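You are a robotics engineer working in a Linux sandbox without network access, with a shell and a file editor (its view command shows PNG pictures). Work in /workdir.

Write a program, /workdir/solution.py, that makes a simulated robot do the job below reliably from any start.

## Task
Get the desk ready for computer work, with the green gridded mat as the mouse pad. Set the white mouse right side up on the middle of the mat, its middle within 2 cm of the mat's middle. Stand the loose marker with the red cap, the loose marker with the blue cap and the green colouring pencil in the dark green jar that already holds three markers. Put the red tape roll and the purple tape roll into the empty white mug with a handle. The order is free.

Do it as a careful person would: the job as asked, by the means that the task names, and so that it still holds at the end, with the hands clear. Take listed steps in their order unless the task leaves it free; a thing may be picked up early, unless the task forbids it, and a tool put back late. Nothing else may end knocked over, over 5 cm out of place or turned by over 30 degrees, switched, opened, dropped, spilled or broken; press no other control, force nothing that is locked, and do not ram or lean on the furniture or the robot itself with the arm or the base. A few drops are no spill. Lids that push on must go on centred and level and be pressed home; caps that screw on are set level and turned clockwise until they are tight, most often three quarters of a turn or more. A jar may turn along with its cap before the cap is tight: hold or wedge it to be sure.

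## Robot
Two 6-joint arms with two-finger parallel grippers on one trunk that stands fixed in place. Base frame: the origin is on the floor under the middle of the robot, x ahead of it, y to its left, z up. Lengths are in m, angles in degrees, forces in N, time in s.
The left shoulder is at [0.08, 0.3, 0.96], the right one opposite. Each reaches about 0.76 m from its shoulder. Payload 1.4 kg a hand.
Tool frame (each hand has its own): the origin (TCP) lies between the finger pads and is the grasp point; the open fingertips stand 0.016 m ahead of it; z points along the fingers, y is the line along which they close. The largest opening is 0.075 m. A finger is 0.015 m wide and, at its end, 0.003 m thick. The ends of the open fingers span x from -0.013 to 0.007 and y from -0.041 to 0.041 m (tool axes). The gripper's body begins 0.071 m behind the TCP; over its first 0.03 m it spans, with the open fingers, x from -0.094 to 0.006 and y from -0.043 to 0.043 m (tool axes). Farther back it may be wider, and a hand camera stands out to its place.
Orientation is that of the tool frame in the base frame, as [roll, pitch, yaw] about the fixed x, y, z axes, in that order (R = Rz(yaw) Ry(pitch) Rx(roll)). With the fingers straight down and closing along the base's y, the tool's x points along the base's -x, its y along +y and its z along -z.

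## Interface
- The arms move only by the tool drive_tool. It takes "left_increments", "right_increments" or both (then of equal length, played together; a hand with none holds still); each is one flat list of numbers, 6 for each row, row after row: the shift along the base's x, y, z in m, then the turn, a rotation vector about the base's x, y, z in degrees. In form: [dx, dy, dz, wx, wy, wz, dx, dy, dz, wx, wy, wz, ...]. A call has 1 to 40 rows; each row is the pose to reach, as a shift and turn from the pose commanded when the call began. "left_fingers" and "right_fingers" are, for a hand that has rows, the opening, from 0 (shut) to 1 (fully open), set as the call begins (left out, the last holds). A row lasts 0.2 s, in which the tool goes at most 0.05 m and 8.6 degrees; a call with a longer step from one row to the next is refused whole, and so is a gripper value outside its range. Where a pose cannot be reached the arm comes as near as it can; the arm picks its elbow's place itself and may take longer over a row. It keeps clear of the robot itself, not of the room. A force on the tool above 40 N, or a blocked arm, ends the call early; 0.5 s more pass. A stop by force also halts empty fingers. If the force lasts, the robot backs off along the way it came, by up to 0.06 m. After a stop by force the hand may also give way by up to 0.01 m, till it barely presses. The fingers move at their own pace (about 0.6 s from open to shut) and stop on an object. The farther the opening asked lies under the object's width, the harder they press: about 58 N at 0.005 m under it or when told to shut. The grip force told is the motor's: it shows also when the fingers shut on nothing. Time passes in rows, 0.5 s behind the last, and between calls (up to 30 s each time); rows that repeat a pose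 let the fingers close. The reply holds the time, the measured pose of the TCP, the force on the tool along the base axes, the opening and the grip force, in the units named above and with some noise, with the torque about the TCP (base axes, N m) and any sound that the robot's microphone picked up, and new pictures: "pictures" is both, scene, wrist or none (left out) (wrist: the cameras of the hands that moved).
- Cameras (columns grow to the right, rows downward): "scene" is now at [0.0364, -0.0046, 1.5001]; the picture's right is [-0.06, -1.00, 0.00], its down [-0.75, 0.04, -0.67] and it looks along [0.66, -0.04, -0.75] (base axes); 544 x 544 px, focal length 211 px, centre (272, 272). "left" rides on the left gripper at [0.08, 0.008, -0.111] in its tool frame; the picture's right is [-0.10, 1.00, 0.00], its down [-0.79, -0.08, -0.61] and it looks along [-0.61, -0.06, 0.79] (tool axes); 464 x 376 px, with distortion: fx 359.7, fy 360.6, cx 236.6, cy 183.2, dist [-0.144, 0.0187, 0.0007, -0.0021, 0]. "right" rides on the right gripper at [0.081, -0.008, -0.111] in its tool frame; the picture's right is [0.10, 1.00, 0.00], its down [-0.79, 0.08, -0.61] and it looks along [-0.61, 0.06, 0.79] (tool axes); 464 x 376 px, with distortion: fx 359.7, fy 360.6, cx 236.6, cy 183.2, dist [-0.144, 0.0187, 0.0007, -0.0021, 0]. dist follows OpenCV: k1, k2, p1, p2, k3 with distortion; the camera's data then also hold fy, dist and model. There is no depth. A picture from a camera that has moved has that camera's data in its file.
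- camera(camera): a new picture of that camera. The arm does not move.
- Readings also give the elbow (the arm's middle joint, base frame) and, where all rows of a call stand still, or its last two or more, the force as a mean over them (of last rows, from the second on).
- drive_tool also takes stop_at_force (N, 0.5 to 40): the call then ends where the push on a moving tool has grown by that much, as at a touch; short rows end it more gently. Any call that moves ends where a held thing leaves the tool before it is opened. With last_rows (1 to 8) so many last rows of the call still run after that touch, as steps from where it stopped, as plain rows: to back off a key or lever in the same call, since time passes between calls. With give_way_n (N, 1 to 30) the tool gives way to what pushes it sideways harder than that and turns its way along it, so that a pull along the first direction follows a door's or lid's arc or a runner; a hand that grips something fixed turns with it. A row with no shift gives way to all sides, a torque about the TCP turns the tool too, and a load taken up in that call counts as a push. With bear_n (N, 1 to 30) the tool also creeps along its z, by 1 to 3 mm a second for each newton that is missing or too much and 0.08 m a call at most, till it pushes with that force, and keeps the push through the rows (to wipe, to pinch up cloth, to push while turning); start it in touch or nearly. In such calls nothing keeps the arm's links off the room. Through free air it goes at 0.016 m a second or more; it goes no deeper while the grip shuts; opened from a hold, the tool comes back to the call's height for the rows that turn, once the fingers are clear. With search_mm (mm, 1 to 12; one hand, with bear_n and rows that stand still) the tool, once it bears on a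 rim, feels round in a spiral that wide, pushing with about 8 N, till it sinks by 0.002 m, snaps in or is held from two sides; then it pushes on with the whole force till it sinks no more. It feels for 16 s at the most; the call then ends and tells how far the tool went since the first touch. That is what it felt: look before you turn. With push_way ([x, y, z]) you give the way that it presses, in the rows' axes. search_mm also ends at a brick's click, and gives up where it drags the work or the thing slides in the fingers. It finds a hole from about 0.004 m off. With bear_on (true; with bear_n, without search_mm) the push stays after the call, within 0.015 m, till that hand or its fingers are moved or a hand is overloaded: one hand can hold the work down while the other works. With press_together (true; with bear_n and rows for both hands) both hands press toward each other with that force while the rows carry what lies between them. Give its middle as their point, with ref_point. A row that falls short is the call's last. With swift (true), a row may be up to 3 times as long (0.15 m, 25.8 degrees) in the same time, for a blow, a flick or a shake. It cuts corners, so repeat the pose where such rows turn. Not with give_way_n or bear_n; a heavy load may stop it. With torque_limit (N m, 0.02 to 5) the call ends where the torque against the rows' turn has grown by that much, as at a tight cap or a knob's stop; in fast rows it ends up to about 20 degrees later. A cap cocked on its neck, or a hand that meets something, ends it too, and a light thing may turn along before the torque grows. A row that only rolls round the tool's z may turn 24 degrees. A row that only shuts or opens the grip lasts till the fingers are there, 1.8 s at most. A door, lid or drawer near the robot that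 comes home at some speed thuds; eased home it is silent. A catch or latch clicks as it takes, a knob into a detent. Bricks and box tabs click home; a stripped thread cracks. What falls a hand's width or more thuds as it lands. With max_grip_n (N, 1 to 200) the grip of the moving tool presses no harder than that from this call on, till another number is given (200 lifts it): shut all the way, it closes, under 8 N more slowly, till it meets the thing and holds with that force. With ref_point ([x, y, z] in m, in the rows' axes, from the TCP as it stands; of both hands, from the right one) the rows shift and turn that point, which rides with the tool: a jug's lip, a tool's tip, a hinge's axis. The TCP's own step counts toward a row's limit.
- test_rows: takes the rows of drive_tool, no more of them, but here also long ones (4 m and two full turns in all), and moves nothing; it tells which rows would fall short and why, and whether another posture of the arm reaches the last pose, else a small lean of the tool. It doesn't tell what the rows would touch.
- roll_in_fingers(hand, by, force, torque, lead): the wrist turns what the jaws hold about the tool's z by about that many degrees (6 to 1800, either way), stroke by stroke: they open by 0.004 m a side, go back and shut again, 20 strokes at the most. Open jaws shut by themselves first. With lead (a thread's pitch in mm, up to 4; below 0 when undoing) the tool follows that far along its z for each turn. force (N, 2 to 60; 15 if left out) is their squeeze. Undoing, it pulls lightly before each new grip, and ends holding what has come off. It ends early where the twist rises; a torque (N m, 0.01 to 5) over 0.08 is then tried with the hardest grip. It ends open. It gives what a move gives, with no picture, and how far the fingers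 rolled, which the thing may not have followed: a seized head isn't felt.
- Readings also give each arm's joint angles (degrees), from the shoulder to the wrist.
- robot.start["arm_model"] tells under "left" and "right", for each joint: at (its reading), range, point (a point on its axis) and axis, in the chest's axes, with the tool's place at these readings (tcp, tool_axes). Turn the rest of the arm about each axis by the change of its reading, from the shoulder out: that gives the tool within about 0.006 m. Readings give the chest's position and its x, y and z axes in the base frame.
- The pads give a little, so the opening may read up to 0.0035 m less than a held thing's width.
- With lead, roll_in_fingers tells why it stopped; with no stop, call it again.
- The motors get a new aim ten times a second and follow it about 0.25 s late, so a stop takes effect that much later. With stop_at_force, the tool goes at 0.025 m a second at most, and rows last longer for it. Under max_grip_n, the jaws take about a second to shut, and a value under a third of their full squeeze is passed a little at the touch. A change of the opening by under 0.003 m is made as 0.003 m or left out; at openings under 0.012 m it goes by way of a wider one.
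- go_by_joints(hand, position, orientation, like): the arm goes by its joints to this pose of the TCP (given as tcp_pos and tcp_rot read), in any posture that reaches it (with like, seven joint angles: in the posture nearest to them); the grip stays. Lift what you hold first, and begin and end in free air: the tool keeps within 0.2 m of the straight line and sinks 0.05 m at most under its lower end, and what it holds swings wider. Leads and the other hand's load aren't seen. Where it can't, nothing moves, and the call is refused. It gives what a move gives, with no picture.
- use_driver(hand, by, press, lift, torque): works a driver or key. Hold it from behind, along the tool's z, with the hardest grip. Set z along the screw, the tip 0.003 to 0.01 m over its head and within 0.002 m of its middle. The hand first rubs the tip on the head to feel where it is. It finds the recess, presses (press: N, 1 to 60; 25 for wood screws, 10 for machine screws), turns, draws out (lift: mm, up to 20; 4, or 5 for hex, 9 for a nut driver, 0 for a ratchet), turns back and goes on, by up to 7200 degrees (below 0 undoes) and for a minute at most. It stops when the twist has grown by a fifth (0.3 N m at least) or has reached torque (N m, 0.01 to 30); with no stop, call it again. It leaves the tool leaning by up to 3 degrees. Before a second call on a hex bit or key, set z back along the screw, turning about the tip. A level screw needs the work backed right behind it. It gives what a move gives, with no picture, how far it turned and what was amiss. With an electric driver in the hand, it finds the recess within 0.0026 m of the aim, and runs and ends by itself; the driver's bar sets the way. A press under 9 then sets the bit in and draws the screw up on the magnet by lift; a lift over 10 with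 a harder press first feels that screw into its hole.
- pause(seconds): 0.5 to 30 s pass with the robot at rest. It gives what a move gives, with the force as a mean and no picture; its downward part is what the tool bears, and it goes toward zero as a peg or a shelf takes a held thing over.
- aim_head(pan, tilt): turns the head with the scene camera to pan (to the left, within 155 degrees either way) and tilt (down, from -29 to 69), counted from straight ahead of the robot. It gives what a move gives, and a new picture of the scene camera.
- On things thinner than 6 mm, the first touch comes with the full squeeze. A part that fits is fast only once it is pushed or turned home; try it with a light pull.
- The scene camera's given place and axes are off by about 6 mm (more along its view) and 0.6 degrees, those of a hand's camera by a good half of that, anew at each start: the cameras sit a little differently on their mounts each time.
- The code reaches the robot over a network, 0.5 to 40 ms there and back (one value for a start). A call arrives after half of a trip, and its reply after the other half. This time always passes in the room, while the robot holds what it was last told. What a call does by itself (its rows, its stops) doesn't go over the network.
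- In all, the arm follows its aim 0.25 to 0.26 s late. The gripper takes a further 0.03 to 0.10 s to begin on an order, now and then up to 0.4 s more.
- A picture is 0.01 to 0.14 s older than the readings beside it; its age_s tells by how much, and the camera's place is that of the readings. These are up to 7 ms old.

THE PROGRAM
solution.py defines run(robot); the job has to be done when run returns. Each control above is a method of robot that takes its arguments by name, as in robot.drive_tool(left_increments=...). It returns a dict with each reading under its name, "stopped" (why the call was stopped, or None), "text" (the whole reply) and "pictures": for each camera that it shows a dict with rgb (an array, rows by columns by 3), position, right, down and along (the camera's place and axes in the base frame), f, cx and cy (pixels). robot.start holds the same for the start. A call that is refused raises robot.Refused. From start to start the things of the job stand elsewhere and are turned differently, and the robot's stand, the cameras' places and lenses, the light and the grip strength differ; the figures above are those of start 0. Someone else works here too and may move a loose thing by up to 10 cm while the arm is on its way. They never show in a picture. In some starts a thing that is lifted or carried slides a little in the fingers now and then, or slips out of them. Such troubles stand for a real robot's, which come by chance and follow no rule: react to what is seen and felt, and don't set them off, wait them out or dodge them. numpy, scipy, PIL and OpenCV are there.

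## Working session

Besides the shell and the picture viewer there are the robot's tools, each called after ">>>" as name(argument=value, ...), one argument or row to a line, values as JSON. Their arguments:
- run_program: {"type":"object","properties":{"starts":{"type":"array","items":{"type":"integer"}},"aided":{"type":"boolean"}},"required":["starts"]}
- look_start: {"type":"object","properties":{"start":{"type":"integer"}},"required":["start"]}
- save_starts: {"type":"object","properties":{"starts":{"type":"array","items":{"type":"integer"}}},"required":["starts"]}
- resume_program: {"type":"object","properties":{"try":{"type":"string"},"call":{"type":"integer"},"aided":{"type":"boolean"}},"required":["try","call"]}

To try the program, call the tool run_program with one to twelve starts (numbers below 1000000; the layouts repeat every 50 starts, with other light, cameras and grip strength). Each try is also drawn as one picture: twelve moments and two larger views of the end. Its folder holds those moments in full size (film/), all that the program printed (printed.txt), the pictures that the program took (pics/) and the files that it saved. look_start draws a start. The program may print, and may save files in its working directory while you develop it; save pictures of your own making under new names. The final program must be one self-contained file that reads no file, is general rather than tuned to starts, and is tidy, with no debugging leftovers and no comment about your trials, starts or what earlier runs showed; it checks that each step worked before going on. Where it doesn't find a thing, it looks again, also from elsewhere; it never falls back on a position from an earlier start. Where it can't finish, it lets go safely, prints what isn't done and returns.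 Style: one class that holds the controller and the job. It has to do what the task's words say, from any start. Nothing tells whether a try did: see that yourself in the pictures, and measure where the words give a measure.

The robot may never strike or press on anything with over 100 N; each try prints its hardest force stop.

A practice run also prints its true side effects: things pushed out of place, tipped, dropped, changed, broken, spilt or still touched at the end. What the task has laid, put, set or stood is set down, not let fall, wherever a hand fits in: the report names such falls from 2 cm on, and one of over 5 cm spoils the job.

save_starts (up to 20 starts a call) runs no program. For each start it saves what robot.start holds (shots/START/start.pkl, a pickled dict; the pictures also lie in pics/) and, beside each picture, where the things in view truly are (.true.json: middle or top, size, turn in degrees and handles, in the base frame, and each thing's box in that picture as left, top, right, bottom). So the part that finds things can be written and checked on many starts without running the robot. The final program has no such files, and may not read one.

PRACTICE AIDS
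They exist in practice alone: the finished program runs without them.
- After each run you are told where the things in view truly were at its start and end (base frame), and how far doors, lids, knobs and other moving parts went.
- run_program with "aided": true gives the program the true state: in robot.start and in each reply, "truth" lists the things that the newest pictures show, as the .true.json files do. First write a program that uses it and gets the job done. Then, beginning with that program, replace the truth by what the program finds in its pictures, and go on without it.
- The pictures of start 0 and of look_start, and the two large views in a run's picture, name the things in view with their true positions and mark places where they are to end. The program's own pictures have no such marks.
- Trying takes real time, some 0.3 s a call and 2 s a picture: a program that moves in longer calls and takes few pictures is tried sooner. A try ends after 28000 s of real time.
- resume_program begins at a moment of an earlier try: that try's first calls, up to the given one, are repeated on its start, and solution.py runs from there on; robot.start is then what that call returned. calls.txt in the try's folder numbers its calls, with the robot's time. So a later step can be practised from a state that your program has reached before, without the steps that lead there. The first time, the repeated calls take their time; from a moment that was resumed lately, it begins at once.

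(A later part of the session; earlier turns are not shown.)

>>> run_program(
  starts=[36,37,38,39,40],
)

```text
start 36: the program ran to its end; ended at 7 s after 5 calls; force stops 0; side effects: none; picture: runs/021_start36/film.png
truly, at the start (base frame, m): wireless mouse middle [0.287, 0.156, 0.766], turned -40.0 degrees; craft mat middle [0.453, 0.085, 0.751], turned 135.0 degrees; paint marker middle [0.537, -0.141, 0.756], turned 135.0 degrees; marker jar middle [0.518, 0.235, 0.8], turned 14.0 degrees; paint marker middle [0.58, -0.136, 0.756], turned -43.0 degrees; colouring pencil middle [0.604, -0.061, 0.753], turned -38.0 degrees; washi tape roll middle [0.474, -0.021, 0.759], turned 135.0 degrees; blank mug middle [0.63, 0.02, 0.797], turned 135.0 degrees; washi tape roll middle [0.414, 0.283, 0.757], turned -127.0 degrees; paint marker middle [0.506, 0.246, 0.824], turned 14.0 degrees; paint marker middle [0.513, 0.219, 0.824], turned 14.0 degrees; paint marker middle [0.533, 0.239, 0.824], turned 14.0 degrees; keyboard delete key middle [0.247, 0.296, 0.763], slid to -0.0 (shut 0.0, open 0.002); laptop stand middle [0.273, 0.457, 0.826], turned -45.0 degrees; keyboard enter key middle [0.21, 0.267, 0.763], slid to -0.0 (shut 0.0, open 0.002); keyboard zero key middle [0.205, 0.338, 0.763], slid to -0.0 (shut 0.0, open 0.002)
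truly, at the end (base frame, m): wireless mouse middle [0.287, 0.156, 0.766], turned -40.0 degrees; craft mat middle [0.453, 0.085, 0.751], turned 135.0 degrees; paint marker middle [0.537, -0.141, 0.756], turned 135.0 degrees; marker jar middle [0.518, 0.235, 0.8], turned 14.0 degrees; paint marker middle [0.58, -0.136, 0.756], turned -43.0 degrees; colouring pencil middle [0.604, -0.061, 0.753], turned -38.0 degrees; washi tape roll middle [0.474, -0.021, 0.759], turned 135.0 degrees; blank mug middle [0.63, 0.02, 0.797], turned 135.0 degrees; washi tape roll middle [0.414, 0.283, 0.757], turned -127.0 degrees; laptop stand middle [0.273, 0.457, 0.826], turned -45.0 degrees; phone middle [0.272, 0.456, 0.754], turned 49.0 degrees; keyboard zero key middle [0.205, 0.338, 0.763], slid to -0.0 (shut 0.0, open 0.002); keyboard nine key middle [0.186, 0.357, 0.763], slid to -0.0 (shut 0.0, open 0.002); keyboard delete key middle [0.247, 0.296, 0.763], slid to -0.0 (shut 0.0, open 0.002); keyboard p key middle [0.194, 0.316, 0.763], slid to -0.0 (shut 0.0, open 0.002); printer copy key middle [0.636, -0.29, 0.868], slid to -0.0 (shut 0.0, open 0.002)
truly, parts that move: keyboard delete key slides from 0 (shut) to 2 (open) mm: -0 at the start, -0 to -0 on the way, -0 at the end; keyboard enter key slides from 0 (shut) to 2 (open) mm: -0 at the start, -0 to -0 on the way, -0 at the end; keyboard zero key slides from 0 (shut) to 2 (open) mm: -0 at the start, -0 to -0 on the way, -0 at the end; printer copy key slides from 0 (shut) to 2 (open) mm: -0 at the start, -0 to -0 on the way, -0 at the end; printer ink door turns from 0 (shut) to 70 (open) degrees: 0 at the start, 0 to 0 on the way, 0 at the end; printer test page key slides from 0 (shut) to 2 (open) mm: -0 at the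 start, -0 to -0 on the way, -0 at the end; keyboard nine key slides from 0 (shut) to 2 (open) mm: -0 at the start, -0 to -0 on the way, -0 at the end; keyboard p key slides from 0 (shut) to 2 (open) mm: -0 at the start, -0 to -0 on the way, -0 at the end
Trouble: stopped in row 7 (left hand): the arm was blocked; the commanded pose is now the measured one.
Trouble: stopped in row 3 (left hand): the arm was blocked; the commanded pose is now the measured one.
Not done: red tape roll, purple tape roll, marker with the red cap, marker with the blue cap, green pencil, white mouse.

start 37: the program ran to its end; ended at 452 s after 255 calls; force stops 0; side effects: none; picture: runs/021_start37/film.png
truly, at the start (base frame, m): wireless mouse middle [0.418, 0.16, 0.766], turned -85.0 degrees; craft mat middle [0.48, -0.01, 0.751], turned 90.0 degrees; paint marker middle [0.386, -0.211, 0.756], turned 93.0 degrees; marker jar middle [0.651, 0.033, 0.8], turned 110.0 degrees; paint marker middle [0.427, -0.24, 0.756], turned 91.0 degrees; colouring pencil middle [0.458, -0.246, 0.753], turned -86.0 degrees; washi tape roll middle [0.42, -0.1, 0.759], turned 90.0 degrees; blank mug middle [0.56, -0.181, 0.797], turned 90.0 degrees; washi tape roll middle [0.596, 0.171, 0.757], turned -168.0 degrees; printer test page key middle [0.385, -0.405, 0.868], slid to -0.0 (shut 0.0, open 0.002); printer copy key middle [0.345, -0.405, 0.868], slid to -0.0 (shut 0.0, open 0.002); keyboard enter key middle [0.437, 0.29, 0.763], slid to -0.0 (shut 0.0, open 0.002); keyboard l key middle [0.437, 0.355, 0.763], slid to -0.0 (shut 0.0, open 0.002); keyboard p key middle [0.46, 0.336, 0.763], slid to -0.0 (shut 0.0, open 0.002); keyboard o key middle [0.46, 0.363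, 0.763], slid to -0.0 (shut 0.0, open 0.002); keyboard k key middle [0.437, 0.381, 0.763], slid to -0.0 (shut 0.0, open 0.002)
truly, at the end (base frame, m): wireless mouse middle [0.482, -0.011, 0.768], turned -89.0 degrees; craft mat middle [0.48, -0.01, 0.751], turned 90.0 degrees; paint marker middle [0.664, 0.047, 0.823], turned 37.0 degrees; marker jar middle [0.651, 0.033, 0.8], turned 110.0 degrees; paint marker middle [0.655, 0.033, 0.823], turned 30.0 degrees; blank mug middle [0.561, -0.181, 0.797], turned 88.0 degrees; printer copy key middle [0.345, -0.405, 0.868], slid to -0.0 (shut 0.0, open 0.002); printer test page key middle [0.385, -0.405, 0.868], slid to -0.0 (shut 0.0, open 0.002); printer lid middle [0.431, -0.608, 0.875], turned to -0.0 degrees (shut 0.0, open 85.0); printer ink door middle [0.32, -0.41, 0.795], turned to 0.0 degrees (shut 0.0, open 70.0); keyboard space key middle [0.39, 0.455, 0.763], slid to -0.0 (shut 0.0, open 0.002); keyboard b key middle [0.413, 0.453, 0.763], slid to -0.0 (shut 0.0, open 0.002); keyboard v key middle [0.413, 0.479, 0.763], slid to -0.0 (shut 0.0, open 0.002); keyboard n key middle [0.413, 0.426, 0.763], slid to -0.0 (shut 0.0, open 0.002); keyboard c key middle [0.413, 0.506, 0.763], slid to -0.0 (shut 0.0, open 0.002); keyboard m key middle [0.413, 0.4, 0.763], slid to -0.0 (shut 0.0, open 0.002)
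truly, parts that move: printer test page key slides from 0 (shut) to 2 (open) mm: -0 at the start, -0 to -0 on the way, -0 at the end; printer copy key slides from 0 (shut) to 2 (open) mm: -0 at the start, -0 to -0 on the way, -0 at the end; keyboard enter key slides from 0 (shut) to 2 (open) mm: -0 at the start, -0 to -0 on the way, -0 at the end; keyboard l key slides from 0 (shut) to 2 (open) mm: -0 at the start, -0 to -0 on the way, -0 at the end; keyboard p key slides from 0 (shut) to 2 (open) mm: -0 at the start, -0 to -0 on the way, -0 at the end; keyboard o key slides from 0 (shut) to 2 (open) mm: -0 at the start, -0 to -0 on the way, -0 at the end; keyboard k key slides from 0 (shut) to 2 (open) mm: -0 at the start, -0 to -0 on the way, -0 at the end; printer ink door turns from 0 (shut) to 70 (open) degrees: 0 at the start, 0 to 0 on the way, 0 at the end
The desk is ready.

start 38: the program ran to its end; ended at 464 s after 259 calls; force stops 0; side effects: none; picture: runs/021_start38/film.png
truly, at the start (base frame, m): wireless mouse middle [0.474, 0.221, 0.766], turned -85.0 degrees; craft mat middle [0.48, 0.04, 0.751], turned 90.0 degrees; paint marker middle [0.365, -0.105, 0.756], turned 83.0 degrees; marker jar middle [0.645, 0.065, 0.8], turned -65.0 degrees; paint marker middle [0.425, -0.211, 0.756], turned 103.0 degrees; colouring pencil middle [0.487, -0.185, 0.753], turned 99.0 degrees; washi tape roll middle [0.42, -0.05, 0.759], turned 90.0 degrees; blank mug middle [0.56, -0.131, 0.797], turned 90.0 degrees; washi tape roll middle [0.669, 0.222, 0.757], turned -60.0 degrees; printer copy key middle [0.345, -0.355, 0.868], slid to -0.0 (shut 0.0, open 0.002); printer test page key middle [0.385, -0.355, 0.868], slid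 to -0.0 (shut 0.0, open 0.002); printer ink door middle [0.32, -0.36, 0.795], turned to 0.0 degrees (shut 0.0, open 70.0); keyboard enter key middle [0.437, 0.34, 0.763], slid to -0.0 (shut 0.0, open 0.002); keyboard delete key middle [0.484, 0.335, 0.763], slid to -0.0 (shut 0.0, open 0.002); keyboard p key middle [0.46, 0.386, 0.763], slid to -0.0 (shut 0.0, open 0.002); keyboard l key middle [0.437, 0.405, 0.763], slid to -0.0 (shut 0.0, open 0.002)
truly, at the end (base frame, m): wireless mouse middle [0.473, 0.041, 0.768], turned -85.0 degrees; craft mat middle [0.479, 0.04, 0.751], turned 90.0 degrees; paint marker middle [0.644, 0.063, 0.824], turned -180.0 degrees; marker jar middle [0.645, 0.065, 0.8], turned -65.0 degrees; paint marker middle [0.634, 0.057, 0.824], turned 149.0 degrees; colouring pencil middle [0.623, 0.047, 0.833], turned -171.0 degrees; blank mug middle [0.56, -0.132, 0.797], turned 91.0 degrees; printer copy key middle [0.345, -0.355, 0.868], slid to -0.0 (shut 0.0, open 0.002); printer test page key middle [0.385, -0.355, 0.868], slid to -0.0 (shut 0.0, open 0.002); printer lid middle [0.431, -0.558, 0.875], turned to -0.0 degrees (shut 0.0, open 85.0); printer ink door middle [0.32, -0.36, 0.795], turned to 0.0 degrees (shut 0.0, open 70.0); printer middle [0.472, -0.525, 0.835], turned -90.0 degrees; keyboard space key middle [0.39, 0.505, 0.763], slid to -0.0 (shut 0.0, open 0.002); keyboard b key middle [0.413, 0.503, 0.763], slid to -0.0 (shut 0.0, open 0.002); keyboard n key middle [0.413, 0.476, 0.763], slid to -0.0 (shut 0.0, open 0.002); keyboard v key middle [0.413, 0.529, 0.763], slid to -0.0 (shut 0.0, open 0.002)
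truly, parts that move: printer copy key slides from 0 (shut) to 2 (open) mm: -0 at the start, -0 to -0 on the way, -0 at the end; printer test page key slides from 0 (shut) to 2 (open) mm: -0 at the start, -0 to -0 on the way, -0 at the end; printer ink door turns from 0 (shut) to 70 (open) degrees: 0 at the start, 0 to 0 on the way, 0 at the end; keyboard enter key slides from 0 (shut) to 2 (open) mm: -0 at the start, -0 to -0 on the way, -0 at the end; keyboard delete key slides from 0 (shut) to 2 (open) mm: -0 at the start, -0 to -0 on the way, -0 at the end; keyboard p key slides from 0 (shut) to 2 (open) mm: -0 at the start, -0 to -0 on the way, -0 at the end; keyboard l key slides from 0 (shut) to 2 (open) mm: -0 at the start, -0 to -0 on the way, -0 at the end; printer lid turns from 0 (shut) to 85 (open) degrees: -0 at the start, -0 to -0 on the way, -0 at the end
Trouble: stopped in row 3 (right hand): the held thing left the tool; the commanded pose is now the measured one.
The desk is ready.

start 39: the program ran to its end; ended at 764 s after 334 calls; force stops 0; side effects: none; picture: runs/021_start39/film.png
truly, at the start (base frame, m): wireless mouse middle [0.179, 0.528, 0.766], turned -40.0 degrees; craft mat middle [0.276, 0.332, 0.751], turned 135.0 degrees; paint marker middle [0.361, 0.106, 0.756], turned 135.0 degrees; marker jar middle [0.368, 0.496, 0.8], turned -30.0 degrees; paint marker middle [0.396, 0.141, 0.756], turned 135.0 degrees; colouring pencil middle [0.431, 0.177, 0.753], turned 135.0 degrees; washi tape roll middle [0.297, 0.226, 0.759], turned 135.0 degrees; blank mug middle [0.454, 0.268, 0.797], turned 135.0 degrees; washi tape roll middle [0.313, 0.573, 0.757], turned 91.0 degrees; keyboard delete key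 middle [0.07, 0.544, 0.763], slid to -0.0 (shut 0.0, open 0.002); keyboard enter key middle [0.033, 0.514, 0.763], slid to -0.0 (shut 0.0, open 0.002); keyboard zero key middle [0.028, 0.586, 0.763], slid to -0.0 (shut 0.0, open 0.002); keyboard p key middle [0.017, 0.564, 0.763], slid to -0.0 (shut 0.0, open 0.002); paint marker middle [0.354, 0.488, 0.824], turned -29.0 degrees; keyboard nine key middle [0.009, 0.605, 0.763], slid to -0.0 (shut 0.0, open 0.002); keyboard o key middle [-0.002, 0.582, 0.763], slid to -0.0 (shut 0.0, open 0.002)
truly, at the end (base frame, m): wireless mouse middle [0.273, 0.33, 0.768], turned -41.0 degrees; craft mat middle [0.276, 0.333, 0.751], turned 135.0 degrees; paint marker middle [0.363, 0.486, 0.824], turned -82.0 degrees; marker jar middle [0.368, 0.496, 0.8], turned -29.0 degrees; paint marker middle [0.356, 0.496, 0.824], turned -111.0 degrees; colouring pencil middle [0.348, 0.49, 0.833], turned -46.0 degrees; blank mug middle [0.455, 0.267, 0.797], turned 133.0 degrees; washi tape roll middle [0.464, 0.258, 0.778], turned -56.0 degrees; keyboard x key middle [-0.155, 0.669, 0.763], slid to -0.0 (shut 0.0, open 0.002); keyboard c key middle [-0.136, 0.65, 0.763], slid to -0.0 (shut 0.0, open 0.002); keyboard space key middle [-0.117, 0.598, 0.763], slid to -0.0 (shut 0.0, open 0.002); wireless keyboard middle [-0.062, 0.61, 0.755], turned -45.0 degrees; sticky note block middle [-0.021, 0.891, 0.98], turned 57.0 degrees; paint marker middle [-0.086, 0.955, 0.824], turned 45.0 degrees; mint desk organiser middle [-0.021, 0.891, 0.859], turned 45.0 degrees; keyboard zero key middle [0.028, 0.586, 0.763], slid to -0.0 (shut 0.0, open 0.002)
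truly, parts that move: keyboard delete key slides from 0 (shut) to 2 (open) mm: -0 at the start, -0 to -0 on the way, -0 at the end; keyboard enter key slides from 0 (shut) to 2 (open) mm: -0 at the start, -0 to -0 on the way, -0 at the end; keyboard zero key slides from 0 (shut) to 2 (open) mm: -0 at the start, -0 to -0 on the way, -0 at the end; keyboard p key slides from 0 (shut) to 2 (open) mm: -0 at the start, -0 to -0 on the way, -0 at the end; keyboard nine key slides from 0 (shut) to 2 (open) mm: -0 at the start, -0 to -0 on the way, -0 at the end; keyboard o key slides from 0 (shut) to 2 (open) mm: -0 at the start, -0 to -0 on the way, -0 at the end; printer ink door turns from 0 (shut) to 70 (open) degrees: 0 at the start, 0 to 0 on the way, 0 at the end; printer copy key slides from 0 (shut) to 2 (open) mm: -0 at the start, -0 to -0 on the way, -0 at the end
Trouble: stopped in row 3 (left hand): the held thing left the tool; the commanded pose is now the measured one.
Trouble: the green pencil is not where it was seen.
The desk is ready.

start 40: the program ran to its end; ended at 450 s after 257 calls; force stops 0; side effects: none; picture: runs/021_start40/film.png
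truly, at the start (base frame, m): wireless mouse middle [0.403, 0.221, 0.766], turned -85.0 degrees; craft mat middle [0.48, 0.04, 0.751], turned 90.0 degrees; paint marker middle [0.371, -0.19, 0.756], turned -93.0 degrees; marker jar middle [0.645, 0.062, 0.8], turned -138.0 degrees; paint marker middle [0.43, -0.18, 0.756], turned 90.0 degrees; colouring pencil middle [0.472, -0.212, 0.753], turned -79.0 degrees; washi tape roll middle [0.42, -0.05, 0.759], turned 90.0 degrees; blank mug middle [0.56, -0.131, 0.797], turned 90.0 degrees; washi tape roll middle [0.684, 0.193, 0.757], turned 79.0 degrees; printer copy key middle [0.345, -0.355, 0.868], slid to -0.0 (shut 0.0, open 0.002); printer test page key middle [0.385, -0.355, 0.868], slid to -0.0 (shut 0.0, open 0.002); printer ink door middle [0.32, -0.36, 0.795], turned to 0.0 degrees (shut 0.0, open 70.0); keyboard enter key middle [0.437, 0.34, 0.763], slid to -0.0 (shut 0.0, open 0.002); keyboard delete key middle [0.484, 0.335, 0.763], slid to -0.0 (shut 0.0, open 0.002); keyboard p key middle [0.46, 0.386, 0.763], slid to -0.0 (shut 0.0, open 0.002); keyboard l key middle [0.437, 0.405, 0.763], slid to -0.0 (shut 0.0, open 0.002)
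truly, at the end (base frame, m): wireless mouse middle [0.482, 0.041, 0.768], turned -89.0 degrees; craft mat middle [0.48, 0.04, 0.751], turned 90.0 degrees; paint marker middle [0.659, 0.075, 0.823], turned -152.0 degrees; marker jar middle [0.645, 0.062, 0.8], turned -138.0 degrees; paint marker middle [0.644, 0.074, 0.82], turned 77.0 degrees; colouring pencil middle [0.621, 0.045, 0.833], turned 28.0 degrees; blank mug middle [0.56, -0.132, 0.797], turned 91.0 degrees; washi tape roll middle [0.56, -0.149, 0.778], turned 8.0 degrees; printer copy key middle [0.345, -0.355, 0.868], slid to -0.0 (shut 0.0, open 0.002); printer test page key middle [0.385, -0.355, 0.868], slid to -0.0 (shut 0.0, open 0.002); printer lid middle [0.431, -0.558, 0.875], turned to -0.0 degrees (shut 0.0, open 85.0); printer ink door middle [0.32, -0.36, 0.795], turned to 0.0 degrees (shut 0.0, open 70.0); printer middle [0.472, -0.525, 0.835], turned -90.0 degrees; keyboard space key middle [0.39, 0.505, 0.763], slid to -0.0 (shut 0.0, open 0.002); keyboard v key middle [0.413, 0.529, 0.763], slid to -0.0 (shut 0.0, open 0.002); keyboard b key middle [0.413, 0.503, 0.763], slid to -0.0 (shut 0.0, open 0.002)
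truly, parts that move: printer copy key slides from 0 (shut) to 2 (open) mm: -0 at the start, -0 to -0 on the way, -0 at the end; printer test page key slides from 0 (shut) to 2 (open) mm: -0 at the start, -0 to -0 on the way, -0 at the end; printer ink door turns from 0 (shut) to 70 (open) degrees: 0 at the start, 0 to 0 on the way, 0 at the end; keyboard enter key slides from 0 (shut) to 2 (open) mm: -0 at the start, -0 to -0 on the way, -0 at the end; keyboard delete key slides from 0 (shut) to 2 (open) mm: -0 at the start, -0 to -0 on the way, -0 at the end; keyboard p key slides from 0 (shut) to 2 (open) mm: -0 at the start, -0 to -0 on the way, -0 at the end; keyboard l key slides from 0 (shut) to 2 (open) mm: -0 at the start, -0 to -0 on the way, -0 at the end; printer lid turns from 0 (shut) to 85 (open) degrees: -0 at the start, -0 to -0 on the way, -0 at the end
The desk is ready.
```

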